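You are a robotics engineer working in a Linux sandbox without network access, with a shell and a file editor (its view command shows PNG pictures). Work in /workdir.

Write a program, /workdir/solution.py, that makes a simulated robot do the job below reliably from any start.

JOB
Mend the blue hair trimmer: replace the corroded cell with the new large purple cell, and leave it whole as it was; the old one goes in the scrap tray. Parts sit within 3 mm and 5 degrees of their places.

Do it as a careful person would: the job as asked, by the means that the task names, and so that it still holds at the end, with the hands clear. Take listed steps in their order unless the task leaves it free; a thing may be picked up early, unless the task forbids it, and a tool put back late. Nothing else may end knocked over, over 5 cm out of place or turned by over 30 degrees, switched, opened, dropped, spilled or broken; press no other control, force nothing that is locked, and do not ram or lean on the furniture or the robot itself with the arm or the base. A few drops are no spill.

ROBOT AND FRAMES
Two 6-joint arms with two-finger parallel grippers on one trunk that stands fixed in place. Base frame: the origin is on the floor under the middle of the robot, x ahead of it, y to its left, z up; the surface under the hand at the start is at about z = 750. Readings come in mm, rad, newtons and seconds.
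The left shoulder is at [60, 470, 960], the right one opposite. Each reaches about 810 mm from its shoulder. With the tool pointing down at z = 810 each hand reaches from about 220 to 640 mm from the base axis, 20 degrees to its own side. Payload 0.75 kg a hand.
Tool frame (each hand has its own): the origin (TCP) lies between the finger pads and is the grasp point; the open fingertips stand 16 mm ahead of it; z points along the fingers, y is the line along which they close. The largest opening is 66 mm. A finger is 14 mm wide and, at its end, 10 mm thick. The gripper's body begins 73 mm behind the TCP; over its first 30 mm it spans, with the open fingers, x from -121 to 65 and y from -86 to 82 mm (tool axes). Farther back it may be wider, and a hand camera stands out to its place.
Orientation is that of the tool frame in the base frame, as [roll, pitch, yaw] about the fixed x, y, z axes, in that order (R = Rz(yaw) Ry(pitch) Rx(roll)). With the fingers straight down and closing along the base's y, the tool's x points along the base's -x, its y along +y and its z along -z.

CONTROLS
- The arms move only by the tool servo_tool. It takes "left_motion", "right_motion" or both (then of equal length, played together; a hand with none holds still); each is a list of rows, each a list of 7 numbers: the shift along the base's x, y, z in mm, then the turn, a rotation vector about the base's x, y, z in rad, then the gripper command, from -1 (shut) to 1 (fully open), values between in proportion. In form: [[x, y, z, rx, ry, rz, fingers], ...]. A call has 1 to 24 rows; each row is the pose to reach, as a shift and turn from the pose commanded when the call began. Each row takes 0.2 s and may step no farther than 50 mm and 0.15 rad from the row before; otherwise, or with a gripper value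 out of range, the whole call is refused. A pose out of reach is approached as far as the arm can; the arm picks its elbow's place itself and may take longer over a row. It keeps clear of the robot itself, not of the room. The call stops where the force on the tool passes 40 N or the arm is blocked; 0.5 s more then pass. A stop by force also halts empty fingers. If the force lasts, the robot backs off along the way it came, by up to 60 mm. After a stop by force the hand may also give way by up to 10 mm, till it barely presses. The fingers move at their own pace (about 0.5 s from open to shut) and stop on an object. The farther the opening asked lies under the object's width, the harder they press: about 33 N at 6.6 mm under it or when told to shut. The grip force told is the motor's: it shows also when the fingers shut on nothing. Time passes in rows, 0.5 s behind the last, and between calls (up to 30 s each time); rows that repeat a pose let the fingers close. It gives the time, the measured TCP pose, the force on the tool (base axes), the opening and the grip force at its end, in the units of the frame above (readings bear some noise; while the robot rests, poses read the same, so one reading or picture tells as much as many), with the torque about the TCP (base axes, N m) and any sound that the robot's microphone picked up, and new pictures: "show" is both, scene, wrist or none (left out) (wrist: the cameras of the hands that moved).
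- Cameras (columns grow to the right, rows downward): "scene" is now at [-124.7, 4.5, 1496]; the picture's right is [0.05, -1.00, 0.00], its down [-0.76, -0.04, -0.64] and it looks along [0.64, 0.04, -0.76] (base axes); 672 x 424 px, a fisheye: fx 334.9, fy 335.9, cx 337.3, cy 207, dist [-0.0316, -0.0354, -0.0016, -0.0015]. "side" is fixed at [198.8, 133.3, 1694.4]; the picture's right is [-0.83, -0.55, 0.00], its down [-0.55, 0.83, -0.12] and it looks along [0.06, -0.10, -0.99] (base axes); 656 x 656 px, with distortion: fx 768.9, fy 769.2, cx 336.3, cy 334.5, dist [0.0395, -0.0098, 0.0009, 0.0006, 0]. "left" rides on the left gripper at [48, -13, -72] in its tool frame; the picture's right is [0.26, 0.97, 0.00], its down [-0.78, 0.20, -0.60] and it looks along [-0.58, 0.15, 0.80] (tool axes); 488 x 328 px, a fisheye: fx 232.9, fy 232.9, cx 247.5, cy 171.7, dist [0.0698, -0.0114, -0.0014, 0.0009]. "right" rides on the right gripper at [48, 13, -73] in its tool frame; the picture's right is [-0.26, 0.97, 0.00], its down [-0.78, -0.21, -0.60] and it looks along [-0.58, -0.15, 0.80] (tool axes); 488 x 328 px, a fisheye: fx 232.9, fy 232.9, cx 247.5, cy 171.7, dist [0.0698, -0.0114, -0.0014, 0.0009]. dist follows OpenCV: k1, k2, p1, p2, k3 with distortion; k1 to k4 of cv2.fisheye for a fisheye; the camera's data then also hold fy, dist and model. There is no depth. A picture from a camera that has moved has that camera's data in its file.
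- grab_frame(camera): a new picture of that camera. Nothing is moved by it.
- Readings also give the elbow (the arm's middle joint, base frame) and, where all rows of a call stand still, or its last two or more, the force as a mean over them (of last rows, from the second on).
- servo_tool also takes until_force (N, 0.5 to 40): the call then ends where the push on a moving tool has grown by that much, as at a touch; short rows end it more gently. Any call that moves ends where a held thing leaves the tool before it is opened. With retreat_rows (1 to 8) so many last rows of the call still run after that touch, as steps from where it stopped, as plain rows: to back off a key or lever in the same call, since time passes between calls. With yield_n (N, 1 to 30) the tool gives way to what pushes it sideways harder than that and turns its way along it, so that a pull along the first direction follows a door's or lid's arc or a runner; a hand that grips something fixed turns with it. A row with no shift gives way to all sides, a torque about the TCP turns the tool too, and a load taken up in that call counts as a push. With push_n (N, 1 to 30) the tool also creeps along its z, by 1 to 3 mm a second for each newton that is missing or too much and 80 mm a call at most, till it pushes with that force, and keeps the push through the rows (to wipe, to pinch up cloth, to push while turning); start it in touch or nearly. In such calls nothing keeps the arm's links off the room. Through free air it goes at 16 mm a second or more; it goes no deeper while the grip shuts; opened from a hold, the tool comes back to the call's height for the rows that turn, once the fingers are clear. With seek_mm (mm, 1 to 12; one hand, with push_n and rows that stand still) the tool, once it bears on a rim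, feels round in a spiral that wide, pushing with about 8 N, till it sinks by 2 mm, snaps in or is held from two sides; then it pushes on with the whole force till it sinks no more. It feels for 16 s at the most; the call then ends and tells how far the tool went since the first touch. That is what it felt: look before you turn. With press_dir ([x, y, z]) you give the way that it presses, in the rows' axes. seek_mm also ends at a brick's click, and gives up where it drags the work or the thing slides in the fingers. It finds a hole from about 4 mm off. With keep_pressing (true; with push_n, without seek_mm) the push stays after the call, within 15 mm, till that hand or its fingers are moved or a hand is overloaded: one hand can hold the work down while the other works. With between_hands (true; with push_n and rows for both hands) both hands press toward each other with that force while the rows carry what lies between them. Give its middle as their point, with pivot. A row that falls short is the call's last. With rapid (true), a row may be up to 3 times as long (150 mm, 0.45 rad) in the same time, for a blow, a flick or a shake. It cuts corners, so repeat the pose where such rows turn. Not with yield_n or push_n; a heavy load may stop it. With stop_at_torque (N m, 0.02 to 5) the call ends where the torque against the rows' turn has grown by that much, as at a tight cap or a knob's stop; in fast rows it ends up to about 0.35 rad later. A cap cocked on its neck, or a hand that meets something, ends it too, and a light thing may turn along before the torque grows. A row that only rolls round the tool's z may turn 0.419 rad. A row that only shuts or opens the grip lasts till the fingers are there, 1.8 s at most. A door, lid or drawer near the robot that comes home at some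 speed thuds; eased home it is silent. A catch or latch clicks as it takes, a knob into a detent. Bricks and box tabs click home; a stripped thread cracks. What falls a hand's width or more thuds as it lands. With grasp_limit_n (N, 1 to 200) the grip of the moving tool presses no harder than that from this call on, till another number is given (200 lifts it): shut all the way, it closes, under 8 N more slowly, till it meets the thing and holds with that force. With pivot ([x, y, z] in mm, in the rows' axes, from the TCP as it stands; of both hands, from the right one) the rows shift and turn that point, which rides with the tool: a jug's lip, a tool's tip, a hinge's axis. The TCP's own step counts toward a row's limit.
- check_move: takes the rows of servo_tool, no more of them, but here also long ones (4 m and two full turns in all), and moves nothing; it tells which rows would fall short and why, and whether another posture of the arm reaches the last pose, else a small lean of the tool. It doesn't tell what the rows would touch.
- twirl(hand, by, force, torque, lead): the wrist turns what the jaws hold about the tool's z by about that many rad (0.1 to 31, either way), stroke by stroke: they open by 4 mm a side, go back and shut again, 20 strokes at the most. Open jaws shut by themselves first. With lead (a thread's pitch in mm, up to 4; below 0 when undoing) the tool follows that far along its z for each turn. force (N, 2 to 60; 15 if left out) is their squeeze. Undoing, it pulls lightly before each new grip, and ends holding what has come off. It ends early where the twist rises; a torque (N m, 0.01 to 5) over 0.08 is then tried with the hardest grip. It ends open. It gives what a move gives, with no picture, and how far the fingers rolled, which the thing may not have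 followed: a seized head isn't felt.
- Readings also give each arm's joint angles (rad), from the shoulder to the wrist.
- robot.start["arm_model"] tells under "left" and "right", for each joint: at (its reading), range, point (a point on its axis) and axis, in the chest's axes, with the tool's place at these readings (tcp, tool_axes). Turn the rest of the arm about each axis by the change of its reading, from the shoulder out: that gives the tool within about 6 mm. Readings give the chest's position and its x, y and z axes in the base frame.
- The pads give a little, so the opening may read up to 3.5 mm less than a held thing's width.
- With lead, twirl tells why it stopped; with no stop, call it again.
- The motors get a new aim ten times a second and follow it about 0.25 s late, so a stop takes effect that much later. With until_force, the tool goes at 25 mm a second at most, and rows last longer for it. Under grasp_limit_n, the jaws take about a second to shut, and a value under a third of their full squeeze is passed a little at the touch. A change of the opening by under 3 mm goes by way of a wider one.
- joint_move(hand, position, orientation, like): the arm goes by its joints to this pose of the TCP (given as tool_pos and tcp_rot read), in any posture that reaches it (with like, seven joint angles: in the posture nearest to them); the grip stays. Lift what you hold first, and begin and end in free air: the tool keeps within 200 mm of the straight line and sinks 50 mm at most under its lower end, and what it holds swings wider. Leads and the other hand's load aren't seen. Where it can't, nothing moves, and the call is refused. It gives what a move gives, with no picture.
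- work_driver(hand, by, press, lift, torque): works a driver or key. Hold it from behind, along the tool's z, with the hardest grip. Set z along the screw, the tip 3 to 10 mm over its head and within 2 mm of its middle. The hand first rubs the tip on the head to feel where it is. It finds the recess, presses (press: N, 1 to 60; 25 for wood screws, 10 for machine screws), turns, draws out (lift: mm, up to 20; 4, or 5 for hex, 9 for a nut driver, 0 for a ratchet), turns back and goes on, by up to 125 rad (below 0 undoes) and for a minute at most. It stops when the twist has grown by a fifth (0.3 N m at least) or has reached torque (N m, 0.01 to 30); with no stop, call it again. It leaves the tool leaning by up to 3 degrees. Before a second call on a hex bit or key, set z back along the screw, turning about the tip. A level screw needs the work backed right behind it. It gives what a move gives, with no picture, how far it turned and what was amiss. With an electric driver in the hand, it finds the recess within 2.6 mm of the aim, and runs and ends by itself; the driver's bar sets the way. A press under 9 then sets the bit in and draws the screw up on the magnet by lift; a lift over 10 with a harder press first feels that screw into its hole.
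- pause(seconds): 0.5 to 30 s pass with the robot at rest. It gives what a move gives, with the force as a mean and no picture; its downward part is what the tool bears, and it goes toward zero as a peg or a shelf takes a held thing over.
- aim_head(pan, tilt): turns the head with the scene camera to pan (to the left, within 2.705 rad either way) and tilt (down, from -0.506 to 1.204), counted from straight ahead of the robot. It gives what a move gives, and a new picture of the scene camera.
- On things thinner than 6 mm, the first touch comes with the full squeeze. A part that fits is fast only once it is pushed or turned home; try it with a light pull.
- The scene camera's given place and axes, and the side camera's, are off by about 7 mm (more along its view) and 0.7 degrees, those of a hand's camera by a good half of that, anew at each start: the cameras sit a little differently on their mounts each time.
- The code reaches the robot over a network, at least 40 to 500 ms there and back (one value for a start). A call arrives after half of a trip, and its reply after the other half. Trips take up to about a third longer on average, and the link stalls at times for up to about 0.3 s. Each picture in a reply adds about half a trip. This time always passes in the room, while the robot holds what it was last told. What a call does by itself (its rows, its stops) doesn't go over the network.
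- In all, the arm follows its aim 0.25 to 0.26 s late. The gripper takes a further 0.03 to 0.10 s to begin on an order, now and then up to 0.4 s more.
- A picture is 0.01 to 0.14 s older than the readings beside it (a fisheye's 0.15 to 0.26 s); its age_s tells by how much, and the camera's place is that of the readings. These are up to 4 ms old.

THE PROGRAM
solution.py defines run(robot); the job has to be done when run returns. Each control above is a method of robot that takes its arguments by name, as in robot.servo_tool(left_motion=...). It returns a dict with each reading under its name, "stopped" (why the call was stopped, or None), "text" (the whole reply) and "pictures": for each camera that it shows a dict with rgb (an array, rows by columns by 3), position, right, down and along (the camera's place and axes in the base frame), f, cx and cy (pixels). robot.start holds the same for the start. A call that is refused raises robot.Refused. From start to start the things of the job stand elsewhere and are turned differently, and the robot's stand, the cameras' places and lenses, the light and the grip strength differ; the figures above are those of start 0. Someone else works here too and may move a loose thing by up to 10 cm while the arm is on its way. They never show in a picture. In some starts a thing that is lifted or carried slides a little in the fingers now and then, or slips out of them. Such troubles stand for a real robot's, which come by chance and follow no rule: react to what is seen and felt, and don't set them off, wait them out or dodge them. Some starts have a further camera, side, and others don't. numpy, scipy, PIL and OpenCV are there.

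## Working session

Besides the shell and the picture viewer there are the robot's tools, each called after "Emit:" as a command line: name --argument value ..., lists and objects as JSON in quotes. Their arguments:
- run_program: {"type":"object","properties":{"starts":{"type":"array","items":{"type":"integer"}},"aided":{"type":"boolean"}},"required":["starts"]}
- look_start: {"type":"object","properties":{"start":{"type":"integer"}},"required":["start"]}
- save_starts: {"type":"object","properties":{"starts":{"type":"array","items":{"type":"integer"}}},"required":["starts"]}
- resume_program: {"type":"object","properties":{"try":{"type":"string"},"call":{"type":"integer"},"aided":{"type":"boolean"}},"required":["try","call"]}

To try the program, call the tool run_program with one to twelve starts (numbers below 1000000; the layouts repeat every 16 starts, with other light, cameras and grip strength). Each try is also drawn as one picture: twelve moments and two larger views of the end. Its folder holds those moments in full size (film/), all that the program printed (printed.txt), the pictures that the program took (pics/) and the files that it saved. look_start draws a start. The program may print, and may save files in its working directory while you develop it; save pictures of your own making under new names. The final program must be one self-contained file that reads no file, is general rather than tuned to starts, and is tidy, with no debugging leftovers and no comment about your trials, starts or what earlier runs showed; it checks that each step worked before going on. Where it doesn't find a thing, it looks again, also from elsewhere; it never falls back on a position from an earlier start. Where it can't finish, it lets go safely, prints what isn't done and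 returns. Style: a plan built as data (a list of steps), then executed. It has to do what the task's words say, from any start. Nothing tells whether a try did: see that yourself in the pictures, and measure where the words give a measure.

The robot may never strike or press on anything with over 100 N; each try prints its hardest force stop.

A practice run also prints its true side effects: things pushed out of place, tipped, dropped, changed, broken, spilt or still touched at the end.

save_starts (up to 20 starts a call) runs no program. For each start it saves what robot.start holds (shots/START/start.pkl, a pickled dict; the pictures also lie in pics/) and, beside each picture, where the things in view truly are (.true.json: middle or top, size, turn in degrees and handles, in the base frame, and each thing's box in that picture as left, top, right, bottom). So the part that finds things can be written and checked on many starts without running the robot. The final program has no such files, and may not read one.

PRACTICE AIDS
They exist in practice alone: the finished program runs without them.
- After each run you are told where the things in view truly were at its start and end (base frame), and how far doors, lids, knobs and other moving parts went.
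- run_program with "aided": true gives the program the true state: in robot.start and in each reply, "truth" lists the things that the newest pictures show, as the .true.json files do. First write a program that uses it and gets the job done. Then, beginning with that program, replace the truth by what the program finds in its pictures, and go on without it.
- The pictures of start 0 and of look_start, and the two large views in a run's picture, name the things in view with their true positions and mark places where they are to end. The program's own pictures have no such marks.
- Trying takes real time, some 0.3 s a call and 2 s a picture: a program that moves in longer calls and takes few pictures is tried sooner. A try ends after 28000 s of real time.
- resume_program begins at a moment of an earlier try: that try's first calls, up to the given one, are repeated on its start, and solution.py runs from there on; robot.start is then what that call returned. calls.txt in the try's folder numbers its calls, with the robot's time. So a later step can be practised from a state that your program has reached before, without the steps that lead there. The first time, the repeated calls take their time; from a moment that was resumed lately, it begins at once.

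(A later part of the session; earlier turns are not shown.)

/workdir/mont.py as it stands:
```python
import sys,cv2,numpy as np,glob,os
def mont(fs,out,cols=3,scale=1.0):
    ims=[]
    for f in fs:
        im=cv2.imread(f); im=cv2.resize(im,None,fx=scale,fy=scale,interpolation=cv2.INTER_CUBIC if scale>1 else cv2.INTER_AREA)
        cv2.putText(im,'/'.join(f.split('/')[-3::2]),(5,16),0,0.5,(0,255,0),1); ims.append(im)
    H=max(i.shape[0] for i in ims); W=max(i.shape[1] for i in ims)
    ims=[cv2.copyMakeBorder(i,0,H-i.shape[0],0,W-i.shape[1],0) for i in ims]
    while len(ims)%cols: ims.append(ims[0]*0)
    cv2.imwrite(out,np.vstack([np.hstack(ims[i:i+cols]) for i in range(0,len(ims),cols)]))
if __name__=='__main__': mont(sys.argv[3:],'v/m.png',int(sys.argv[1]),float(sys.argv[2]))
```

Emit:
run_program --starts '[96,97,98,99,100,101,102,103,104,105,106,107]'

```text
start 96: the program ran to its end; ended at 481 s after 269 calls; force stops 0; side effects: none; picture: runs/044_start96/film.png
truly, at the start (base frame, mm): large trimmer shell middle [416.0, 159.0, 764.0], turned -58.0 degrees; large purple cell middle [293.0, 191.0, 759.0], turned 111.0 degrees; blue trimmer cover middle [425.0, 144.0, 769.0], turned -58.0 degrees; scrap tray top [313.0, -21.0, 754.0], turned 107.0 degrees; scrap tray middle [313.0, -21.0, 762.0], turned 107.0 degrees; cell charger plug middle [575.0, 427.0, 806.0], turned 0.0 degrees; new parts tray middle [325.0, 320.0, 756.0], turned -90.0 degrees; cell charger cord middle [584.0, 335.0, 757.0]; flux brush middle [518.0, -153.0, 754.0], turned -92.0 degrees; charger button middle [608.0, 220.0, 775.0], slid to -0.0 (shut 0.0, open 1.0); battery cell middle [555.0, 20.0, 759.0], turned -180.0 degrees; brass wool pot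 middle [584.0, -68.0, 766.0], turned 90.0 degrees; battery cell middle [555.0, 62.0, 759.0], turned -180.0 degrees; flux tin lid middle [584.0, -148.0, 768.0], turned 90.0 degrees; spare cell tray middle [555.0, 60.0, 754.0], turned 90.0 degrees; cell charger middle [620.0, 190.0, 768.0], turned -90.0 degrees
truly, at the end (base frame, mm): large trimmer shell middle [408.0, 149.0, 764.0], turned -60.0 degrees; large purple cell middle [435.0, 103.0, 763.0], turned -61.0 degrees; blue trimmer cover middle [417.0, 134.0, 769.0], turned -60.0 degrees; corroded cell middle [311.0, -18.0, 763.0], turned 106.0 degrees; scrap tray top [314.0, -21.0, 754.0], turned 107.0 degrees; new parts tray middle [325.0, 320.0, 756.0], turned -90.0 degrees; contact cleaner nozzle middle [584.0, -416.0, 964.0], slid to -0.0 (shut 0.0, open 3.0); stubby screwdriver middle [518.0, -310.0, 766.0], turned 95.0 degrees; cell charger plug middle [575.0, 427.0, 806.0], turned 0.0 degrees; contact cleaner can middle [584.0, -408.0, 853.0], turned 90.0 degrees; cell charger cord middle [584.0, 335.0, 757.0]; clear tape roll middle [582.0, -348.0, 762.0], turned 90.0 degrees; computer mouse middle [585.0, -250.0, 772.0], turned 174.0 degrees; flux brush middle [518.0, -153.0, 754.0], turned -92.0 degrees; charger button middle [608.0, 220.0, 775.0], slid to -0.0 (shut 0.0, open 1.0); thermal pad blister pack middle [620.0, -485.0, 756.0], turned 78.0 degrees
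truly, parts that move: charger button slides from 0 (shut) to 1 (open) mm: -0 at the start, -0 to -0 on the way, -0 at the end; contact cleaner nozzle slides from 0 (shut) to 3 (open) mm: -0 at the start, -0 to -0 on the way, -0 at the end; cell charger spring contact slides from -1 (shut) to 2 (open) mm: -0.6 at the start, -0.6 to -0.6 on the way, -0.6 at the end; soldering iron button slides from 0 (shut) to 1 (open) mm: -0 at the start, -0 to -0 on the way, -0 at the end; cell tester spring contact slides from -1 (shut) to 2 (open) mm: -0.6 at the start, -0.6 to -0.6 on the way, -0.6 at the end
Done: the trimmer has its new cell and is closed; the corroded cell is in the scrap tray.
END calls 269 t 481.0 real 903 cpu 114

start 97: the program ran to its end; ended at 424 s after 266 calls; force stops 0; side effects: none; picture: runs/044_start97/film.png
truly, at the start (base frame, mm): large trimmer shell middle [475.0, 71.0, 764.0], turned -90.0 degrees; large purple cell middle [374.0, 96.0, 759.0], turned 171.0 degrees; blue trimmer cover middle [475.0, 54.0, 769.0], turned -90.0 degrees; scrap tray top [380.0, -185.0, 754.0], turned -90.0 degrees; scrap tray middle [380.0, -185.0, 762.0], turned -90.0 degrees; new parts tray middle [375.0, 220.0, 756.0], turned -90.0 degrees; battery cell middle [605.0, -80.0, 759.0], turned 180.0 degrees; battery cell middle [605.0, -38.0, 759.0], turned 180.0 degrees; spare cell tray middle [605.0, -40.0, 754.0], turned 90.0 degrees; flux brush middle [568.0, -253.0, 754.0], turned -92.0 degrees; battery cell middle [605.0, 4.0, 759.0], turned 180.0 degrees; brass wool pot middle [634.0, -168.0, 766.0], turned 90.0 degrees; flux tin lid middle [634.0, -248.0, 768.0], turned 90.0 degrees; flux tin middle [634.0, -248.0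, 761.0], turned 90.0 degrees; cell charger plug middle [625.0, 327.0, 806.0], turned 0.0 degrees; cell charger cord middle [634.0, 235.0, 757.0]
truly, at the end (base frame, mm): large trimmer shell middle [477.0, 76.0, 764.0], turned -92.0 degrees; large purple cell middle [475.0, 23.0, 763.0], turned -92.0 degrees; blue trimmer cover middle [476.0, 58.0, 769.0], turned -92.0 degrees; corroded cell middle [380.0, -183.0, 763.0], turned -90.0 degrees; scrap tray top [380.0, -185.0, 754.0], turned -90.0 degrees; new parts tray middle [375.0, 220.0, 756.0], turned -90.0 degrees; scrap tray middle [380.0, -185.0, 762.0], turned -90.0 degrees; stubby screwdriver middle [568.0, -410.0, 766.0], turned 95.0 degrees; contact cleaner nozzle middle [634.0, -516.0, 964.0], slid to -0.0 (shut 0.0, open 3.0); flux brush middle [568.0, -253.0, 754.0], turned -92.0 degrees; cell charger plug middle [625.0, 327.0, 806.0], turned 0.0 degrees; contact cleaner can middle [634.0, -508.0, 853.0], turned 90.0 degrees; computer mouse middle [635.0, -350.0, 772.0], turned 174.0 degrees; clear tape roll middle [632.0, -448.0, 762.0], turned 90.0 degrees; flux tin lid middle [634.0, -248.0, 768.0], turned 90.0 degrees; flux tin middle [634.0, -248.0, 761.0], turned 90.0 degrees
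truly, parts that move: contact cleaner nozzle slides from 0 (shut) to 3 (open) mm: -0 at the start, -0 to -0 on the way, -0 at the end; cell charger spring contact slides from -1 (shut) to 2 (open) mm: -0.6 at the start, -0.6 to -0.6 on the way, -0.6 at the end; charger button slides from 0 (shut) to 1 (open) mm: -0 at the start, -0 to -0 on the way, -0 at the end
Done: the trimmer has its new cell and is closed; the corroded cell is in the scrap tray.
END calls 266 t 424.2 real 766 cpu 73

start 98: the program ran to its end; ended at 469 s after 289 calls; force stops 0; side effects: none; picture: runs/044_start98/film.png
truly, at the start (base frame, mm): large trimmer shell middle [459.0, 29.0, 764.0], turned -10.0 degrees; large purple cell middle [370.0, 303.0, 759.0], turned -55.0 degrees; blue trimmer cover middle [476.0, 26.0, 769.0], turned -10.0 degrees; scrap tray top [430.0, -185.0, 754.0], turned -90.0 degrees; new parts tray middle [425.0, 220.0, 756.0], turned -90.0 degrees; scrap tray middle [430.0, -185.0, 762.0], turned -90.0 degrees; cell charger plug middle [675.0, 327.0, 806.0], turned 0.0 degrees; flux brush middle [618.0, -253.0, 754.0], turned -92.0 degrees; battery cell middle [655.0, -80.0, 759.0], turned -180.0 degrees; battery cell middle [655.0, -38.0, 759.0], turned -180.0 degrees; cell charger cord middle [684.0, 235.0, 757.0]; spare cell tray middle [655.0, -40.0, 754.0], turned 90.0 degrees
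truly, at the end (base frame, mm): large trimmer shell middle [457.0, 31.0, 764.0], turned -11.0 degrees; large purple cell middle [509.0, 21.0, 763.0], turned -12.0 degrees; blue trimmer cover middle [474.0, 28.0, 769.0], turned -12.0 degrees; corroded cell middle [428.0, -184.0, 763.0], turned -90.0 degrees; scrap tray top [430.0, -185.0, 754.0], turned -90.0 degrees; new parts tray middle [425.0, 220.0, 756.0], turned -90.0 degrees; scrap tray middle [430.0, -185.0, 762.0], turned -90.0 degrees; stubby screwdriver middle [618.0, -410.0, 766.0], turned 95.0 degrees; flux brush middle [618.0, -253.0, 754.0], turned -92.0 degrees; contact cleaner nozzle middle [684.0, -516.0, 964.0], slid to -0.0 (shut 0.0, open 3.0); cell charger plug middle [675.0, 327.0, 806.0], turned 0.0 degrees; contact cleaner can middle [684.0, -508.0, 853.0], turned 90.0 degrees
truly, parts that move: contact cleaner nozzle slides from 0 (shut) to 3 (open) mm: -0 at the start, -0 to -0 on the way, -0 at the end; soldering iron button slides from 0 (shut) to 1 (open) mm: -0 at the start, -0 to -0 on the way, -0 at the end; charger button slides from 0 (shut) to 1 (open) mm: -0 at the start, -0 to -0 on the way, -0 at the end; cell charger spring contact slides from -1 (shut) to 2 (open) mm: -0.6 at the start, -0.6 to -0.6 on the way, -0.6 at the end
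Done: the trimmer has its new cell and is closed; the corroded cell is in the scrap tray.
END calls 289 t 468.6 real 936 cpu 94

start 99: the program ran to its end; ended at 935 s after 370 calls; force stops 0; side effects: none; picture: runs/044_start99/film.png
truly, at the start (base frame, mm): large trimmer shell middle [363.0, 41.0, 764.0], turned -57.0 degrees; large purple cell middle [230.0, 123.0, 759.0], turned 3.0 degrees; blue trimmer cover middle [373.0, 27.0, 769.0], turned -57.0 degrees; scrap tray top [280.0, -185.0, 754.0], turned -90.0 degrees; scrap tray middle [280.0, -185.0, 762.0], turned -90.0 degrees; new parts tray middle [275.0, 220.0, 756.0], turned -90.0 degrees; cell charger plug middle [525.0, 327.0, 806.0], turned 0.0 degrees; cell charger cord middle [534.0, 235.0, 757.0]; charger button middle [558.0, 120.0, 775.0], slid to -0.0 (shut 0.0, open 1.0); cell charger spring contact middle [587.0, 112.0, 780.0], slid to -0.6 (shut -1.0, open 2.0); battery cell middle [505.0, -80.0, 759.0], turned 180.0 degrees; cell charger middle [570.0, 90.0, 768.0], turned -90.0 degrees; battery cell middle [505.0, -38.0, 759.0], turned 180.0 degrees; flux brush middle [468.0, -253.0, 754.0], turned -92.0 degrees; spare cell tray middle [505.0, -40.0, 754.0], turned 90.0 degrees; battery cell middle [505.0, 4.0, 759.0], turned 180.0 degrees
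truly, at the end (base frame, mm): large trimmer shell middle [388.0, -90.0, 764.0], turned -81.0 degrees; large trimmer motor middle [383.0, -59.0, 763.0], turned -81.0 degrees; switch board middle [389.0, -93.0, 764.0], turned -81.0 degrees; large purple cell middle [408.0, -150.0, 769.0], turned 109.0 degrees; blue trimmer cover middle [288.0, 10.0, 760.0], turned -75.0 degrees; corroded cell middle [279.0, -186.0, 763.0], turned -50.0 degrees; scrap tray top [280.0, -185.0, 754.0], turned -90.0 degrees; new parts tray middle [275.0, 220.0, 756.0], turned -90.0 degrees; stubby screwdriver middle [468.0, -410.0, 766.0], turned 95.0 degrees; contact cleaner nozzle middle [534.0, -516.0, 964.0], slid to -0.0 (shut 0.0, open 3.0); scrap tray middle [280.0, -185.0, 762.0], turned -90.0 degrees; cell charger plug middle [525.0, 327.0, 806.0], turned 0.0 degrees; contact cleaner can middle [534.0, -508.0, 853.0], turned 90.0 degrees; flux brush middle [468.0, -253.0, 754.0], turned -92.0 degrees; computer mouse middle [535.0, -350.0, 772.0], turned 174.0 degrees; clear tape roll middle [532.0, -448.0, 762.0], turned 90.0 degrees
truly, parts that move: charger button slides from 0 (shut) to 1 (open) mm: -0 at the start, -0 to -0 on the way, -0 at the end; cell charger spring contact slides from -1 (shut) to 2 (open) mm: -0.6 at the start, -0.6 to -0.6 on the way, -0.6 at the end; contact cleaner nozzle slides from 0 (shut) to 3 (open) mm: -0 at the start, -0 to -0 on the way, -0 at the end; cell tester spring contact slides from -1 (shut) to 2 (open) mm: -0.6 at the start, -0.6 to -0.6 on the way, -0.6 at the end; soldering iron button slides from 0 (shut) to 1 (open) mm: -0 at the start, -0 to -0 on the way, -0 at the end
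Trouble: the trimmer isn't where it was
Trouble: the fingers don't get round the trimmer
Trouble: the trimmer isn't where it was x8
Not done: fit the new cell; put the cover back on; put the trimmer back where it lay; take the hands clear
END calls 370 t 935.1 real 1485 cpu 343

start 100: the program ran to its end; ended at 337 s after 206 calls; force stops 0; side effects: none; picture: runs/044_start100/film.png
truly, at the start (base frame, mm): large trimmer shell middle [353.0, 22.0, 764.0], turned -104.0 degrees; large purple cell middle [251.0, -60.0, 759.0], turned 76.0 degrees; blue trimmer cover middle [349.0, 5.0, 769.0], turned -104.0 degrees; scrap tray top [280.0, -185.0, 754.0], turned -90.0 degrees; new parts tray middle [275.0, 220.0, 756.0], turned -90.0 degrees; cell charger plug middle [525.0, 327.0, 806.0], turned 0.0 degrees; cell charger cord middle [534.0, 235.0, 757.0]; charger button middle [558.0, 120.0, 775.0], slid to -0.0 (shut 0.0, open 1.0); scrap tray middle [280.0, -185.0, 762.0], turned -90.0 degrees; cell charger spring contact middle [587.0, 112.0, 780.0], slid to -0.6 (shut -1.0, open 2.0); cell charger middle [570.0, 90.0, 768.0], turned -90.0 degrees; battery cell middle [505.0, 4.0, 759.0], turned 180.0 degrees; battery cell middle [505.0, -80.0, 759.0], turned 180.0 degrees; flux brush middle [468.0, -253.0, 754.0], turned -92.0 degrees; battery cell middle [505.0, -38.0, 759.0], turned 180.0 degrees; brass wool pot middle [534.0, -168.0, 766.0], turned 90.0 degrees
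truly, at the end (base frame, mm): large trimmer shell middle [347.0, 22.0, 764.0], turned -108.0 degrees; large trimmer motor middle [357.0, 53.0, 763.0], turned -108.0 degrees; switch board middle [347.0, 20.0, 764.0], turned -108.0 degrees; large purple cell middle [332.0, -28.0, 763.0], turned -107.0 degrees; blue trimmer cover middle [342.0, 6.0, 769.0], turned -107.0 degrees; corroded cell middle [284.0, -179.0, 763.0], turned 90.0 degrees; scrap tray top [280.0, -185.0, 754.0], turned -90.0 degrees; new parts tray middle [275.0, 220.0, 756.0], turned -90.0 degrees; stubby screwdriver middle [468.0, -410.0, 766.0], turned 95.0 degrees; contact cleaner nozzle middle [534.0, -516.0, 964.0], slid to -0.0 (shut 0.0, open 3.0); scrap tray middle [280.0, -185.0, 762.0], turned -90.0 degrees; contact cleaner can middle [534.0, -508.0, 853.0], turned 90.0 degrees; cell charger plug middle [525.0, 327.0, 806.0], turned 0.0 degrees; flux brush middle [468.0, -253.0, 754.0], turned -92.0 degrees; computer mouse middle [535.0, -350.0, 772.0], turned 174.0 degrees; clear tape roll middle [532.0, -448.0, 762.0], turned 90.0 degrees
truly, parts that move: charger button slides from 0 (shut) to 1 (open) mm: -0 at the start, -0 to -0 on the way, -0 at the end; cell charger spring contact slides from -1 (shut) to 2 (open) mm: -0.6 at the start, -0.6 to -0.6 on the way, -0.6 at the end; combination pliers handle turns from 0 (shut) to 28 (open) degrees: 0 at the start, 0 to 0 on the way, 0 at the end; contact cleaner nozzle slides from 0 (shut) to 3 (open) mm: -0 at the start, -0 to -0 on the way, -0 at the end; soldering iron button slides from 0 (shut) to 1 (open) mm: -0 at the start, -0 to -0 on the way, -0 at the end
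Done: the trimmer has its new cell and is closed; the corroded cell is in the scrap tray.
END calls 206 t 336.7 real 647 cpu 60

start 101: the program ran to its end; ended at 462 s after 280 calls; force stops 0; side effects: none; picture: runs/044_start101/film.png
truly, at the start (base frame, mm): large trimmer shell middle [408.0, 15.0, 764.0], turned -118.0 degrees; large purple cell middle [363.0, 272.0, 759.0], turned 120.0 degrees; blue trimmer cover middle [400.0, 0.0, 769.0], turned -118.0 degrees; scrap tray top [421.0, -165.0, 754.0], turned 104.0 degrees; scrap tray middle [421.0, -165.0, 762.0], turned 104.0 degrees; new parts tray middle [375.0, 170.0, 756.0], turned -90.0 degrees; cell charger plug middle [625.0, 277.0, 806.0], turned 0.0 degrees; battery cell middle [605.0, -130.0, 759.0], turned -180.0 degrees; battery cell middle [605.0, -88.0, 759.0], turned -180.0 degrees; spare cell tray middle [605.0, -90.0, 754.0], turned 90.0 degrees; battery cell middle [605.0, -46.0, 759.0], turned -180.0 degrees; flux brush middle [568.0, -303.0, 754.0], turned -92.0 degrees; cell charger cord middle [634.0, 185.0, 757.0]; brass wool pot middle [634.0, -218.0, 766.0], turned 90.0 degrees; charger button middle [658.0, 70.0, 775.0], slid to -0.0 (shut 0.0, open 1.0); flux tin lid middle [634.0, -298.0, 768.0], turned 90.0 degrees
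truly, at the end (base frame, mm): large trimmer shell middle [409.0, 16.0, 764.0], turned -119.0 degrees; large purple cell middle [383.0, -30.0, 763.0], turned -120.0 degrees; blue trimmer cover middle [401.0, 1.0, 769.0], turned -119.0 degrees; corroded cell middle [421.0, -164.0, 763.0], turned 104.0 degrees; scrap tray top [421.0, -165.0, 754.0], turned 104.0 degrees; new parts tray middle [375.0, 170.0, 756.0], turned -90.0 degrees; scrap tray middle [421.0, -165.0, 762.0], turned 104.0 degrees; stubby screwdriver middle [568.0, -460.0, 766.0], turned 95.0 degrees; flux brush middle [568.0, -303.0, 754.0], turned -92.0 degrees; contact cleaner nozzle middle [634.0, -566.0, 964.0], slid to -0.0 (shut 0.0, open 3.0); cell charger plug middle [625.0, 277.0, 806.0], turned 0.0 degrees; contact cleaner can middle [634.0, -558.0, 853.0], turned 90.0 degrees; computer mouse middle [635.0, -400.0, 772.0], turned 174.0 degrees; clear tape roll middle [632.0, -498.0, 762.0], turned 90.0 degrees; flux tin lid middle [634.0, -298.0, 768.0], turned 90.0 degrees; flux tin middle [634.0, -298.0, 761.0], turned 90.0 degrees
truly, parts that move: charger button slides from 0 (shut) to 1 (open) mm: -0 at the start, -0 to -0 on the way, -0 at the end; contact cleaner nozzle slides from 0 (shut) to 3 (open) mm: -0 at the start, -0 to -0 on the way, -0 at the end; cell charger spring contact slides from -1 (shut) to 2 (open) mm: -0.6 at the start, -0.6 to -0.6 on the way, -0.6 at the end
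Trouble: the cover lies elsewhere
Done: the trimmer has its new cell and is closed; the corroded cell is in the scrap tray.
END calls 280 t 461.7 real 852 cpu 88

start 102: the program ran to its end; ended at 596 s after 309 calls; force stops 0; side effects: none; picture: runs/044_start102/film.png
truly, at the start (base frame, mm): large trimmer shell middle [381.0, 90.0, 764.0], turned -63.0 degrees; large purple cell middle [368.0, 423.0, 759.0], turned 153.0 degrees; blue trimmer cover middle [389.0, 75.0, 769.0], turned -63.0 degrees; scrap tray top [330.0, -85.0, 754.0], turned -90.0 degrees; scrap tray middle [330.0, -85.0, 762.0], turned -90.0 degrees; new parts tray middle [325.0, 320.0, 756.0], turned -90.0 degrees; cell charger plug middle [575.0, 427.0, 806.0], turned 0.0 degrees; flux brush middle [518.0, -153.0, 754.0], turned -92.0 degrees; battery cell middle [555.0, 20.0, 759.0], turned -180.0 degrees; cell charger cord middle [584.0, 335.0, 757.0]; battery cell middle [555.0, 62.0, 759.0], turned -180.0 degrees; brass wool pot middle [584.0, -68.0, 766.0], turned 90.0 degrees; charger button middle [608.0, 220.0, 775.0], slid to -0.0 (shut 0.0, open 1.0); spare cell tray middle [555.0, 60.0, 754.0], turned 90.0 degrees; battery cell middle [555.0, 104.0, 759.0], turned -180.0 degrees; flux tin lid middle [584.0, -148.0, 768.0], turned 90.0 degrees
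truly, at the end (base frame, mm): large trimmer shell middle [382.0, 91.0, 764.0], turned -65.0 degrees; large purple cell middle [404.0, 43.0, 763.0], turned -66.0 degrees; blue trimmer cover middle [389.0, 75.0, 769.0], turned -65.0 degrees; corroded cell middle [334.0, -84.0, 763.0], turned -90.0 degrees; scrap tray top [330.0, -85.0, 754.0], turned -90.0 degrees; new parts tray middle [325.0, 320.0, 756.0], turned -90.0 degrees; contact cleaner nozzle middle [584.0, -416.0, 964.0], slid to -0.0 (shut 0.0, open 3.0); stubby screwdriver middle [518.0, -310.0, 766.0], turned 95.0 degrees; contact cleaner can middle [584.0, -408.0, 853.0], turned 90.0 degrees; cell charger plug middle [575.0, 427.0, 806.0], turned 0.0 degrees; scrap tray middle [330.0, -85.0, 762.0], turned -90.0 degrees; clear tape roll middle [582.0, -348.0, 762.0], turned 90.0 degrees; cell charger cord middle [584.0, 335.0, 757.0]; computer mouse middle [585.0, -250.0, 772.0], turned 174.0 degrees; flux brush middle [518.0, -153.0, 754.0], turned -92.0 degrees; thermal pad blister pack middle [620.0, -485.0, 756.0], turned 78.0 degrees
truly, parts that move: charger button slides from 0 (shut) to 1 (open) mm: -0 at the start, -0 to -0 on the way, -0 at the end; contact cleaner nozzle slides from 0 (shut) to 3 (open) mm: -0 at the start, -0 to -0 on the way, -0 at the end; cell charger spring contact slides from -1 (shut) to 2 (open) mm: -0.6 at the start, -0.6 to -0.6 on the way, -0.6 at the end; soldering iron button slides from 0 (shut) to 1 (open) mm: -0 at the start, -0 to -0 on the way, -0 at the end
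Trouble: stopped in row 1 (right hand): the held thing left the tool; the commanded pose is now the measured o
Trouble: the corroded cell isn't where it was
Done: the trimmer has its new cell and is closed; the corroded cell is in the scrap tray.
END calls 309 t 596.0 real 1034 cpu 100

start 103: the program ran to its end; ended at 605 s after 310 calls; force stops 0; side effects: none; picture: runs/044_start103/film.png
truly, at the start (base frame, mm): large trimmer shell middle [357.0, 77.0, 764.0], turned -127.0 degrees; large purple cell middle [329.0, 199.0, 759.0], turned 11.0 degrees; blue trimmer cover middle [347.0, 63.0, 769.0], turned -127.0 degrees; scrap tray top [330.0, -135.0, 754.0], turned -90.0 degrees; scrap tray middle [330.0, -135.0, 762.0], turned -90.0 degrees; battery cell middle [555.0, -30.0, 759.0], turned 180.0 degrees; flux brush middle [518.0, -203.0, 754.0], turned -92.0 degrees; new parts tray middle [325.0, 270.0, 756.0], turned -90.0 degrees; battery cell middle [555.0, 12.0, 759.0], turned 180.0 degrees; spare cell tray middle [555.0, 10.0, 754.0], turned 90.0 degrees; brass wool pot middle [584.0, -118.0, 766.0], turned 90.0 degrees; battery cell middle [555.0, 54.0, 759.0], turned 180.0 degrees; flux tin lid middle [584.0, -198.0, 768.0], turned 90.0 degrees; flux tin middle [584.0, -198.0, 761.0], turned 90.0 degrees; cell charger plug middle [575.0, 377.0, 806.0], turned 0.0 degrees; cordless soldering iron middle [654.0, -150.0, 784.0], turned 90.0 degrees
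truly, at the end (base frame, mm): large trimmer shell middle [361.0, 82.0, 764.0], turned -128.0 degrees; large purple cell middle [329.0, 40.0, 763.0], turned -128.0 degrees; blue trimmer cover middle [351.0, 68.0, 769.0], turned -128.0 degrees; corroded cell middle [332.0, -131.0, 763.0], turned 89.0 degrees; scrap tray top [331.0, -135.0, 754.0], turned -90.0 degrees; new parts tray middle [325.0, 270.0, 756.0], turned -90.0 degrees; contact cleaner nozzle middle [584.0, -466.0, 964.0], slid to -0.0 (shut 0.0, open 3.0); stubby screwdriver middle [518.0, -360.0, 766.0], turned 95.0 degrees; contact cleaner can middle [584.0, -458.0, 853.0], turned 90.0 degrees; cell charger plug middle [575.0, 377.0, 806.0], turned 0.0 degrees; scrap tray middle [331.0, -135.0, 762.0], turned -90.0 degrees; clear tape roll middle [582.0, -398.0, 762.0], turned 90.0 degrees; computer mouse middle [585.0, -300.0, 772.0], turned 174.0 degrees; flux brush middle [518.0, -203.0, 754.0], turned -92.0 degrees; cell charger cord middle [584.0, 285.0, 757.0]; flux tin lid middle [584.0, -198.0, 768.0], turned 90.0 degrees
truly, parts that move: contact cleaner nozzle slides from 0 (shut) to 3 (open) mm: -0 at the start, -0 to -0 on the way, -0 at the end; charger button slides from 0 (shut) to 1 (open) mm: -0 at the start, -0 to -0 on the way, -0 at the end; cell charger spring contact slides from -1 (shut) to 2 (open) mm: -0.6 at the start, -0.6 to -0.6 on the way, -0.6 at the end
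Done: the trimmer has its new cell and is closed; the corroded cell is in the scrap tray.
END calls 310 t 604.8 real 1028 cpu 103

start 104: the program ran to its end; ended at 723 s after 367 calls; force stops 0; side effects: none; picture: runs/044_start104/film.png
truly, at the start (base frame, mm): large trimmer shell middle [423.0, -24.0, 764.0], turned -129.0 degrees; large purple cell middle [387.0, 131.0, 759.0], turned 36.0 degrees; blue trimmer cover middle [412.0, -37.0, 769.0], turned -129.0 degrees; scrap tray top [430.0, -185.0, 754.0], turned -90.0 degrees; scrap tray middle [430.0, -185.0, 762.0], turned -90.0 degrees; new parts tray middle [425.0, 220.0, 756.0], turned -90.0 degrees; flux brush middle [618.0, -253.0, 754.0], turned -92.0 degrees; battery cell middle [655.0, -80.0, 759.0], turned 180.0 degrees; battery cell middle [655.0, -38.0, 759.0], turned 180.0 degrees; spare cell tray middle [655.0, -40.0, 754.0], turned 90.0 degrees; brass wool pot middle [684.0, -168.0, 766.0], turned 90.0 degrees; battery cell middle [655.0, 4.0, 759.0], turned 180.0 degrees; flux tin lid middle [684.0, -248.0, 768.0], turned 90.0 degrees; flux tin middle [684.0, -248.0, 761.0], turned 90.0 degrees
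truly, at the end (base frame, mm): large trimmer shell middle [428.0, -22.0, 764.0], turned -130.0 degrees; large purple cell middle [395.0, -62.0, 763.0], turned -131.0 degrees; blue trimmer cover middle [417.0, -35.0, 769.0], turned -130.0 degrees; corroded cell middle [430.0, -184.0, 763.0], turned -91.0 degrees; scrap tray top [430.0, -185.0, 754.0], turned -90.0 degrees; new parts tray middle [425.0, 220.0, 756.0], turned -90.0 degrees; scrap tray middle [430.0, -185.0, 762.0], turned -90.0 degrees; stubby screwdriver middle [618.0, -410.0, 766.0], turned 95.0 degrees; flux brush middle [618.0, -253.0, 754.0], turned -92.0 degrees; contact cleaner nozzle middle [684.0, -516.0, 964.0], slid to -0.0 (shut 0.0, open 3.0); cell charger plug middle [675.0, 327.0, 806.0], turned 0.0 degrees; contact cleaner can middle [684.0, -508.0, 853.0], turned 90.0 degrees
truly, parts that move: contact cleaner nozzle slides from 0 (shut) to 3 (open) mm: -0 at the start, -0 to -0 on the way, -0 at the end; cell charger spring contact slides from -1 (shut) to 2 (open) mm: -0.6 at the start, -0.6 to -0.6 on the way, -0.6 at the end; soldering iron button slides from 0 (shut) to 1 (open) mm: -0 at the start, -0 to -0 on the way, -0 at the end; charger button slides from 0 (shut) to 1 (open) mm: -0 at the start, -0 to -0 on the way, -0 at the end
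Done: the trimmer has its new cell and is closed; the corroded cell is in the scrap tray.
END calls 367 t 723.0 real 1186 cpu 110

start 105: the program ran to its end; ended at 516 s after 282 calls; force stops 0; side effects: none; picture: runs/044_start105/film.png
truly, at the start (base frame, mm): large trimmer shell middle [387.0, -56.0, 764.0], turned -168.0 degrees; large purple cell middle [318.0, 45.0, 759.0], turned 77.0 degrees; blue trimmer cover middle [370.0, -59.0, 769.0], turned -168.0 degrees; scrap tray top [380.0, -235.0, 754.0], turned -90.0 degrees; new parts tray middle [375.0, 170.0, 756.0], turned -90.0 degrees; scrap tray middle [380.0, -235.0, 762.0], turned -90.0 degrees; flux brush middle [568.0, -303.0, 754.0], turned -92.0 degrees; flux tin lid middle [634.0, -298.0, 768.0], turned 90.0 degrees; brass wool pot middle [634.0, -218.0, 766.0], turned 90.0 degrees; flux tin middle [634.0, -298.0, 761.0], turned 90.0 degrees; battery cell middle [605.0, -130.0, 759.0], turned 180.0 degrees; battery cell middle [605.0, -88.0, 759.0], turned 180.0 degrees; computer mouse middle [635.0, -400.0, 772.0], turned 174.0 degrees; spare cell tray middle [605.0, -90.0, 754.0], turned 90.0 degrees; stubby screwdriver middle [568.0, -460.0, 766.0], turned 95.0 degrees; cordless soldering iron middle [704.0, -250.0, 784.0], turned 90.0 degrees
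truly, at the end (base frame, mm): large trimmer shell middle [390.0, -48.0, 764.0], turned -172.0 degrees; large trimmer motor middle [422.0, -43.0, 763.0], turned -172.0 degrees; switch board middle [387.0, -48.0, 764.0], turned -172.0 degrees; large purple cell middle [338.0, -55.0, 763.0], turned -173.0 degrees; blue trimmer cover middle [373.0, -50.0, 769.0], turned -171.0 degrees; corroded cell middle [380.0, -229.0, 763.0], turned -89.0 degrees; scrap tray top [381.0, -235.0, 754.0], turned -90.0 degrees; scrap tray middle [381.0, -235.0, 762.0], turned -90.0 degrees; new parts tray middle [375.0, 170.0, 756.0], turned -90.0 degrees; stubby screwdriver middle [568.0, -460.0, 766.0], turned 95.0 degrees; flux brush middle [568.0, -303.0, 754.0], turned -92.0 degrees; contact cleaner nozzle middle [634.0, -566.0, 964.0], slid to -0.0 (shut 0.0, open 3.0); computer mouse middle [635.0, -400.0, 772.0], turned 174.0 degrees; contact cleaner can middle [634.0, -558.0, 853.0], turned 90.0 degrees; cell charger plug middle [625.0, 277.0, 806.0], turned 0.0 degrees; flux tin lid middle [634.0, -298.0, 768.0], turned 90.0 degrees
truly, parts that move: contact cleaner nozzle slides from 0 (shut) to 3 (open) mm: -0 at the start, -0 to -0 on the way, -0 at the end; charger button slides from 0 (shut) to 1 (open) mm: -0 at the start, -0 to -0 on the way, -0 at the end; cell charger spring contact slides from -1 (shut) to 2 (open) mm: -0.6 at the start, -0.6 to -0.6 on the way, -0.6 at the end; cell tester spring contact slides from -1 (shut) to 2 (open) mm: -0.6 at the start, -0.6 to -0.6 on the way, -0.6 at the end
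Trouble: the corroded cell isn't where it was
Done: the trimmer has its new cell and is closed; the corroded cell is in the scrap tray.
END calls 282 t 515.6 real 910 cpu 97

start 106: the program ran to its end; ended at 412 s after 258 calls; force stops 0; side effects: none; picture: runs/044_start106/film.png
truly, at the start (base frame, mm): large trimmer shell middle [396.0, -44.0, 764.0], turned -129.0 degrees; large purple cell middle [278.0, 6.0, 759.0], turned -82.0 degrees; blue trimmer cover middle [385.0, -58.0, 769.0], turned -129.0 degrees; scrap tray top [330.0, -235.0, 754.0], turned -90.0 degrees; scrap tray middle [330.0, -235.0, 762.0], turned -90.0 degrees; flux brush middle [518.0, -303.0, 754.0], turned -92.0 degrees; flux tin lid middle [584.0, -298.0, 768.0], turned 90.0 degrees; brass wool pot middle [584.0, -218.0, 766.0], turned 90.0 degrees; flux tin middle [584.0, -298.0, 761.0], turned 90.0 degrees; battery cell middle [555.0, -130.0, 759.0], turned 180.0 degrees; computer mouse middle [585.0, -400.0, 772.0], turned 174.0 degrees; new parts tray middle [325.0, 170.0, 756.0], turned -90.0 degrees; stubby screwdriver middle [518.0, -460.0, 766.0], turned 95.0 degrees; battery cell middle [555.0, -88.0, 759.0], turned 180.0 degrees; soldering iron button middle [654.0, -268.0, 794.0], slid to -0.0 (shut 0.0, open 1.0); spare cell tray middle [555.0, -90.0, 754.0], turned 90.0 degrees
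truly, at the end (base frame, mm): large trimmer shell middle [390.0, -37.0, 764.0], turned -132.0 degrees; large trimmer motor middle [411.0, -13.0, 763.0], turned -132.0 degrees; switch board middle [388.0, -39.0, 764.0], turned -132.0 degrees; large purple cell middle [355.0, -76.0, 763.0], turned -131.0 degrees; blue trimmer cover middle [378.0, -49.0, 769.0], turned -132.0 degrees; corroded cell middle [335.0, -232.0, 763.0], turned 89.0 degrees; scrap tray top [330.0, -235.0, 754.0], turned -90.0 degrees; scrap tray middle [330.0, -235.0, 762.0], turned -90.0 degrees; new parts tray middle [325.0, 170.0, 756.0], turned -90.0 degrees; stubby screwdriver middle [518.0, -460.0, 766.0], turned 95.0 degrees; flux brush middle [518.0, -303.0, 754.0], turned -92.0 degrees; contact cleaner nozzle middle [584.0, -566.0, 964.0], slid to -0.0 (shut 0.0, open 3.0); computer mouse middle [585.0, -400.0, 772.0], turned 174.0 degrees; contact cleaner can middle [584.0, -558.0, 853.0], turned 90.0 degrees; cell charger plug middle [575.0, 277.0, 806.0], turned 0.0 degrees; flux tin lid middle [584.0, -298.0, 768.0], turned 90.0 degrees
truly, parts that move: soldering iron button slides from 0 (shut) to 1 (open) mm: -0 at the start, -0 to -0 on the way, -0 at the end; contact cleaner nozzle slides from 0 (shut) to 3 (open) mm: -0 at the start, -0 to -0 on the way, -0 at the end; charger button slides from 0 (shut) to 1 (open) mm: -0 at the start, -0 to -0 on the way, -0 at the end; cell charger spring contact slides from -1 (shut) to 2 (open) mm: -0.6 at the start, -0.6 to -0.6 on the way, -0.6 at the end; cell tester spring contact slides from -1 (shut) to 2 (open) mm: -0.6 at the start, -0.6 to -0.6 on the way, -0.6 at the end
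Done: the trimmer has its new cell and is closed; the corroded cell is in the scrap tray.
END calls 258 t 412.1 real 780 cpu 84

start 107: the program ran to its end; ended at 520 s after 309 calls; force stops 0; side effects: none; picture: runs/044_start107/film.png
truly, at the start (base frame, mm): large trimmer shell middle [488.0, 88.0, 764.0], turned -133.0 degrees; large purple cell middle [556.0, 223.0, 759.0], turned 82.0 degrees; blue trimmer cover middle [476.0, 75.0, 769.0], turned -133.0 degrees; scrap tray top [430.0, -85.0, 754.0], turned -90.0 degrees; scrap tray middle [430.0, -85.0, 762.0], turned -90.0 degrees; new parts tray middle [425.0, 320.0, 756.0], turned -90.0 degrees; flux brush middle [618.0, -153.0, 754.0], turned -92.0 degrees; cell charger plug middle [675.0, 427.0, 806.0], turned 0.0 degrees; cell charger cord middle [684.0, 335.0, 757.0]; battery cell middle [655.0, 20.0, 759.0], turned 180.0 degrees; brass wool pot middle [684.0, -68.0, 766.0], turned 90.0 degrees; battery cell middle [655.0, 62.0, 759.0], turned 180.0 degrees; charger button middle [708.0, 220.0, 775.0], slid to -0.0 (shut 0.0, open 1.0); spare cell tray middle [655.0, 60.0, 754.0], turned 90.0 degrees; flux tin lid middle [684.0, -148.0, 768.0], turned 90.0 degrees; flux tin middle [684.0, -148.0, 761.0], turned 90.0 degrees
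truly, at the end (base frame, mm): large trimmer shell middle [488.0, 87.0, 764.0], turned -135.0 degrees; large purple cell middle [450.0, 49.0, 763.0], turned -136.0 degrees; blue trimmer cover middle [475.0, 74.0, 769.0], turned -135.0 degrees; corroded cell middle [427.0, -83.0, 763.0], turned -89.0 degrees; scrap tray top [430.0, -85.0, 754.0], turned -90.0 degrees; new parts tray middle [425.0, 320.0, 756.0], turned -90.0 degrees; stubby screwdriver middle [618.0, -310.0, 766.0], turned 95.0 degrees; scrap tray middle [430.0, -85.0, 762.0], turned -90.0 degrees; contact cleaner nozzle middle [684.0, -416.0, 964.0], slid to -0.0 (shut 0.0, open 3.0); contact cleaner can middle [684.0, -408.0, 853.0], turned 90.0 degrees; cell charger plug middle [675.0, 427.0, 806.0], turned 0.0 degrees; stiff cleaning brush middle [622.0, -582.0, 754.0], turned 93.0 degrees
truly, parts that move: charger button slides from 0 (shut) to 1 (open) mm: -0 at the start, -0 to -0 on the way, -0 at the end; contact cleaner nozzle slides from 0 (shut) to 3 (open) mm: -0 at the start, -0 to -0 on the way, -0 at the end; cell tester spring contact slides from -1 (shut) to 2 (open) mm: -0.6 at the start, -0.6 to -0.6 on the way, -0.6 at the end; cell charger spring contact slides from -1 (shut) to 2 (open) mm: -0.6 at the start, -0.6 to -0.6 on the way, -0.6 at the end
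Trouble: stopped in row 5 (right hand): the held thing left the tool; the commanded pose is now the measured o
Done: the trimmer has its new cell and is closed; the corroded cell is in the scrap tray.
END calls 309 t 519.9 real 961 cpu 139
```

```bash
cd /workdir; sed -n '/STEP fit_new/,$p' runs/044_start99/out.txt | cut -c1-175 | head -60
```

```text
STEP fit_new_cell log 156 t 285.9
[156] plan r wide cost 9.1 at [-8.  0. -4.] axis [  0.   0. -10.] roll -0.2 open 32 goal [ 411.9 -145.9] -75
[160] see r new 0.76/42 at [247.2 121.7 762.4] -175.0 d=[3.1 3.7 3.4] [ 0.1 -1.5  0. ] err=[ 1.8 -1.8 -3.5] [-1.1  0.2 -2.1]
[163] see r new 0.77/55 at [247.3 124.  756. ] -174.7 d=[ 1.6 -1.  -3. ] [ 0.  -2.1  0.4] err=[ 2.4 -0.4 -7.3] [-0.9 -0.5 -2.1]
[169] see r new 0.72/63 at [246.8 124.3 756.8] -174.4 d=[ 2.  -1.  -2.2] [-0.  -2.3  0.7] err=[ 2.7 -0.5 -5.9] [-0.7 -0.8 -2. ]
[172] at grasp r t=321.8 e=[ 0.2 -0.2  0.1] [ 0.2  0.2 -0.1] F=[ 0.7 -0.2 -2.1] w=31.4 m=0.08
[173] gripped r t=323.3 e=[ 0.2 -0.3  0.7] [ 0.2  0.2 -0.1] F=[-0.1  0.9  0.6] w=16.7 m=0.08
[175] held r new 0.53/28 d=[ 0.3  0.1 -1. ] [-0.  -1.3  0. ] w=16.7
[180] see r empty 0.86/167 at [396.8 -93.  748.8] -74.7 d=[-2.7 -0.4 -1.2] [ 0.   1.6 -0.2] err=[ 2.9 -0.6 -5.8] [-0.6 -0.8 -1.8]
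[182] see r empty 0.69/168 at [395.2 -98.2 742.6] -74.6 d=[ 2.  -3.3 -7.4] [-0.2 -0.2 -0. ] err=[ 3.7 -1.7 -3.3] [-1.9 -1.3 -1.6]
[184] held r new 0.87/48 d=[-1.2 -0.1  1.6] [0.  2.1 0.4] w=16.7
[189] lower 12 r t=359.9 e=[-1.  -0.4 14. ] [ 0.1  0.2 -0.1] F=[ 1.3 -1.4  5.9] w=16.8 m=0.55
[190] lower 9 r t=361.0 e=[-1.1 -0.3 11.2] [0.  0.2 0.2] F=[ 0.9 -2.2  8. ] w=16.8 m=0.54
[191] lower 6 r t=362.2 e=[-1.7  0.2  8.8] [0.2 0.2 0.2] F=[-0.3 -2.3  7.6] w=16.8 m=0.53
[192] lower 3 r t=363.3 e=[-2.1  1.   6.3] [0.4 0.2 0.1] F=[-2.9  0.4  6.9] w=16.8 m=0.53
[193] lower 0 r t=364.4 e=[-1.7  0.5  4.1] [0.4 0.2 0.4] F=[-0.4 -2.1  9. ] w=16.8 m=0.52
[194] press r t=365.9 e=[0. 0. 0.] [0. 0. 0.] F=[-1.8  1.1 16.3] w=16.8 m=0.52
[195] press r t=367.4 e=[0. 0. 0.] [0. 0. 0.] F=[-0.7 -2.5 18.4] w=16.8 m=0.52
[196] press r t=368.9 e=[0. 0. 0.] [0. 0. 0.] F=[-3.3  2.4 27.3] w=16.8 m=0.52
[203] see r loaded 0.69/184 at [395.  -99.7 750.9] -77.7 d=[ 2.4 -2.2  0.9] [-0.3 -0.4 -3.2] err=[ 5.1 -1.4 -1.4] [-2.3  0.4 -1.5]
[206] see r loaded 0.70/168 at [396.3 -97.8 749.9] -76.8 d=[-0.4  1.1 -0.1] [-0.4 -0.4 -0.5] err=[ 7.1 -0.1 -2.4] [-2.1  0.3 -0.1]
[212] press r t=407.2 e=[0. 0. 0.] [0. 0. 0.] F=[-0.7 -0.8 19.9] w=0.0 m=0.52
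[213] press r t=408.7 e=[0. 0. 0.] [0. 0. 0.] F=[-3.1  1.6 23.6] w=0.0 m=0.52
[214] press r t=410.2 e=[0. 0. 0.] [0. 0. 0.] F=[-3.   1.6 30.8] w=0.0 m=0.51
[215] press r t=411.8 e=[0. 0. 0.] [0. 0. 0.] F=[-3.9 -1.1 35.5] w=0.0 m=0.52
[224] see l loaded 0.76/240 at [395.  -95.9 750.1] -78.0 d=[-2.5  0.   0.1] [-0.4 -0.1 -1.6] err=[-1.5 -1.  -2.4] [ 2.2 -1.9 -2. ]
[226] see l loaded 0.70/322 at [394.1 -97.7 750. ] -77.6 d=[ 0.3 -1.6  0. ] [-1.3  1.4 -0.5] err=[-1.9 -2.4 -2.5] [ 2.2 -1.9 -1.1]
[231] see l loaded 0.66/346 at [395.4 -97.3 750.2] -77.7 d=[ 0.  -0.2  0.2] [-0.9  1.  -0.3] err=[-0.6 -1.5 -2.8] [ 1.7 -1.9 -1.1]
[234] at grasp l t=469.2 e=[ 0.5  0.7 -0.9] [ 0.2 -0.2  0.1] F=[-5.3 -2.6 -1.9] w=66.4 m=0.25
[235] gripped l t=470.7 e=[ 0.4  0.4 -0.7] [ 0.  -0.1  0.1] F=[-3.8 -1.6  0.1] w=45.0 m=0.25
[238] see r loaded 0.64/168 at [392.9 -92.9 750.5] -78.2 d=[-4.9 -1.7  0.5] [ 0.1 -0.4 -0.7] err=[ 5.3 -0.2 -2.5] [-1.8  0.1 -1. ]
[241] see r loaded 0.73/209 at [394.  -93.1 750.1] -78.2 d=[-1.1  0.6  0.1] [ 0.4 -0.6 -0.2] err=[ 6.3 -1.5 -3. ] [-1.8  0.1 -0.8]
[245] see r loaded 0.72/230 at [393.8 -93.2 750. ] -78.1 d=[-0.8  0.3  0. ] [ 0.2 -0.2 -0.1] err=[ 6.1 -2.7 -3.4] [-1.4  0.  -0.8]
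[247] at grasp r t=513.2 e=[-1.7  4.7  6.1] [ 0.8  0.4 -0.1] F=[ 0.8 -0.5  2.5] w=20.2 m=0.49
Trouble: the fingers don't get round the trimmer
[263] see r loaded 0.71/235 at [388.6 -95.9 748.2] -78.1 d=[ 0.8 -5.4 -1.8] [-1.1 -0.7 -0. ] err=[ 6.  -3.4 -3.5] [-1.3  0.  -0.7]
[266] see r loaded 0.40/63 at [394.3 -93.7 753.3] -76.3 d=[-0.1  0.6  3.3] [-0.9  2.9  1.7] err=[ 9.9 -3.  -1.9] [-0.5 -0.6 -0.7]
Trouble: the trimmer isn't where it was
[274] see r loaded 0.70/249 at [399.9 -91.5 749.7] -78.2 d=[-1.1  6.5 -0.3] [-1.1  0.8 -0.2] err=[ 9.9 -3.  -1.9] [-0.5 -0.6 -0.7]
[277] see r loaded 0.70/235 at [387.4 -96.5 750.4] -77.8 d=[ 1.2 -6.8  0.4] [-0.5 -0.6  0.3] err=[ 3.1 -4.2 -1.6] [-1.2 -0.9 -0.5]
[280] see r loaded 0.38/60 at [393.4 -88.8 769.9] -78.7 d=[-5.1  0.7 19.9] [-0.5 -2.1 -0.7] err=[ 8.3 -2.9 -2.1] [-0.6 -1.5 -0.8]
Trouble: the trimmer isn't where it was
[288] see r loaded 0.69/245 at [399.7 -91.7 749.4] -78.2 d=[-1.   6.3 -0.6] [-0.5  0.4 -0.2] err=[ 8.3 -2.9 -2.1] [-0.6 -1.5 -0.8]
[291] see r loaded 0.72/237 at [387.9 -96.3 749.5] -77.8 d=[ 1.1 -6.3 -0.5] [-0.  -1.7  0.3] err=[ 2.3 -4.5 -1.5] [-1.  -1.5 -0.6]
[294] see r loaded 0.56/92 at [394.9 -89.7 783.2] -79.9 d=[-3.9  2.  33.2] [-2.5  1.7 -1.8] err=[ 7.8 -5.1 -1.6] [ 0.4 -1.7 -0.9]
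Trouble: the trimmer isn't where it was
[302] see r loaded 0.69/243 at [399.3 -91.7 750.2] -78.4 d=[-1.1  5.8  0.2] [-0.6  1.8 -0.3] err=[ 7.8 -5.1 -1.6] [ 0.4 -1.7 -0.9]
[305] see r loaded 0.73/244 at [388.3 -96.4 750. ] -77.8 d=[ 1.2 -5.9 -0. ] [ 0.4 -0.5  0.3] err=[ 1.6 -4.5 -1.7] [-1.1 -2.1 -0.6]
[308] see r loaded 0.42/82 at [387.6 -89.5 782.8] -73.5 d=[-5.6 -5.2 32.8] [-0.7 -2.8  4.6] err=[ 6.6 -3.2 -1.9] [-0.6 -2.3 -0.9]
Trouble: the trimmer isn't where it was
[316] see r loaded 0.67/240 at [399.9 -91.8 749.9] -78.3 d=[-0.9  6.4 -0.1] [-0.1  0.5 -0.2] err=[ 6.6 -3.2 -1.9] [-0.6 -2.3 -0.9]
[319] see r loaded 0.73/243 at [387.6 -96.4 750.1] -77.9 d=[ 1.1 -6.6  0.1] [ 0.5 -0.5  0.2] err=[ 0.9 -4.4 -1.7] [-1.1 -2.1 -0.7]
[322] see r loaded 0.43/71 at [392.7 -88.  771.7] -78.7 d=[-6.   0.2 21.7] [-0.5 -1.9 -0.6] err=[ 6.6 -2.9 -1.9] [-0.7 -2.4 -0.8]
Trouble: the trimmer isn't where it was
[330] see r loaded 0.68/242 at [399.6 -91.8 749.8] -78.3 d=[-0.9  6.1 -0.2] [-0.4  0.3 -0.2] err=[ 6.6 -2.9 -1.9] [-0.7 -2.4 -0.8]
[333] see r loaded 0.73/244 at [388.1 -96.  750.2] -78.0 d=[ 0.8 -6.   0.2] [ 0.6 -0.2  0.1] err=[ 0.9 -4.5 -1.8] [-1.  -2.3 -0.7]
[336] see r loaded 0.47/75 at [393.5 -92.5 762.7] -79.7 d=[-1.5  0.  12.7] [-0.7  4.8 -1.5] err=[ 6.2 -3.  -2.1] [-0.7 -2.5 -0.9]
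Trouble: the trimmer isn't where it was
[344] see r loaded 0.66/237 at [399.5 -91.9 749.7] -78.3 d=[-0.8  6.  -0.3] [-0.1  0.5 -0.1] err=[ 6.2 -3.  -2.1] [-0.7 -2.5 -0.9]
[347] see r loaded 0.72/239 at [388.  -96.5 750.2] -77.9 d=[ 1.3 -6.2  0.2] [ 0.4 -0.7  0.2] err=[ 0.8 -4.2 -1.7] [-1.2 -2.4 -0.7]
```

```bash
cd /workdir && sed -n '1,12p' runs/044_start99/out.txt | cut -c1-150; ls runs/044_start99/pics | head; python mont.py 3 0.6 runs/044_start99/ov/{160_new,169_new,184_new,206_loaded,263_loaded,266_loaded}.jpg
```

```text
STEP survey log 0 t 0.0
[6] see r closed 0.96/160 at [365.4  46.3 755.7] -54.1 d=[0.4 9.1 5.7] [2.2 1.6 0.9] err=[0. 0. 0.] [0. 0. 0.]
STEP take_cover_off log 6 t 11.8
[6] plan r wide cost 9.8 at [5.  0.  4.5] axis [-2.5  0.  -9.7] roll 0 open 55 goal [402.4 -97.8] -74
[8] see r closed 0.99/129 at [358.4  39.  747.9] -53.6 d=[ 0.3 -5.1 -2.1] [-0.8 -0.6  0.8] err=[-2.  -0.3 -5.4] [-2.2  0.5 -0.3]
[11] see r closed 1.00/175 at [363.1  42.6 750.1] -55.9 d=[0.1 0.9 0.1] [-0.7 -0.1  0.1] err=[ 0.7  0.9 -3.8] [-1.8  0.4 -2.5]
[18] see r closed 1.00/189 at [363.   42.7 750.6] -56.1 d=[-0.1  0.3  0.6] [-0.   0.1  0.1] err=[-0.   0.5 -4. ] [-1.5  0.1 -2.8]
[21] at grasp r t=34.0 e=[ 0.  -0.4  0.4] [-0.2 -0.1 -0. ] F=[ 0.2 -2.3 -0.4] w=55.4 m=0.16
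[22] gripped r t=35.5 e=[0.8 0.6 0.8] [ 0.1 -0.1  0.1] F=[-2.3  6.5  0.2] w=45.0 m=0.17
[24] held r closed 0.97/169 d=[ 0.1  0.2 -0.3] [0.4 0.3 0. ] w=45.0
[26] held r closed 1.00/174 d=[-0.1  0.   0.1] [-0.1  0.  -0. ] w=45.0
[27] lower 14 r t=42.5 e=[ 0.7 -1.3 11.7] [-0.4 -0.2 -0.5] F=[ 0.5 -0.1 -0.2] w=45.0 m=0.51
000_left.json
000_left.png
000_right.json
000_right.png
000_scene.json
000_scene.png
000_side.json
000_side.png
003_scene.json
003_scene.png
```

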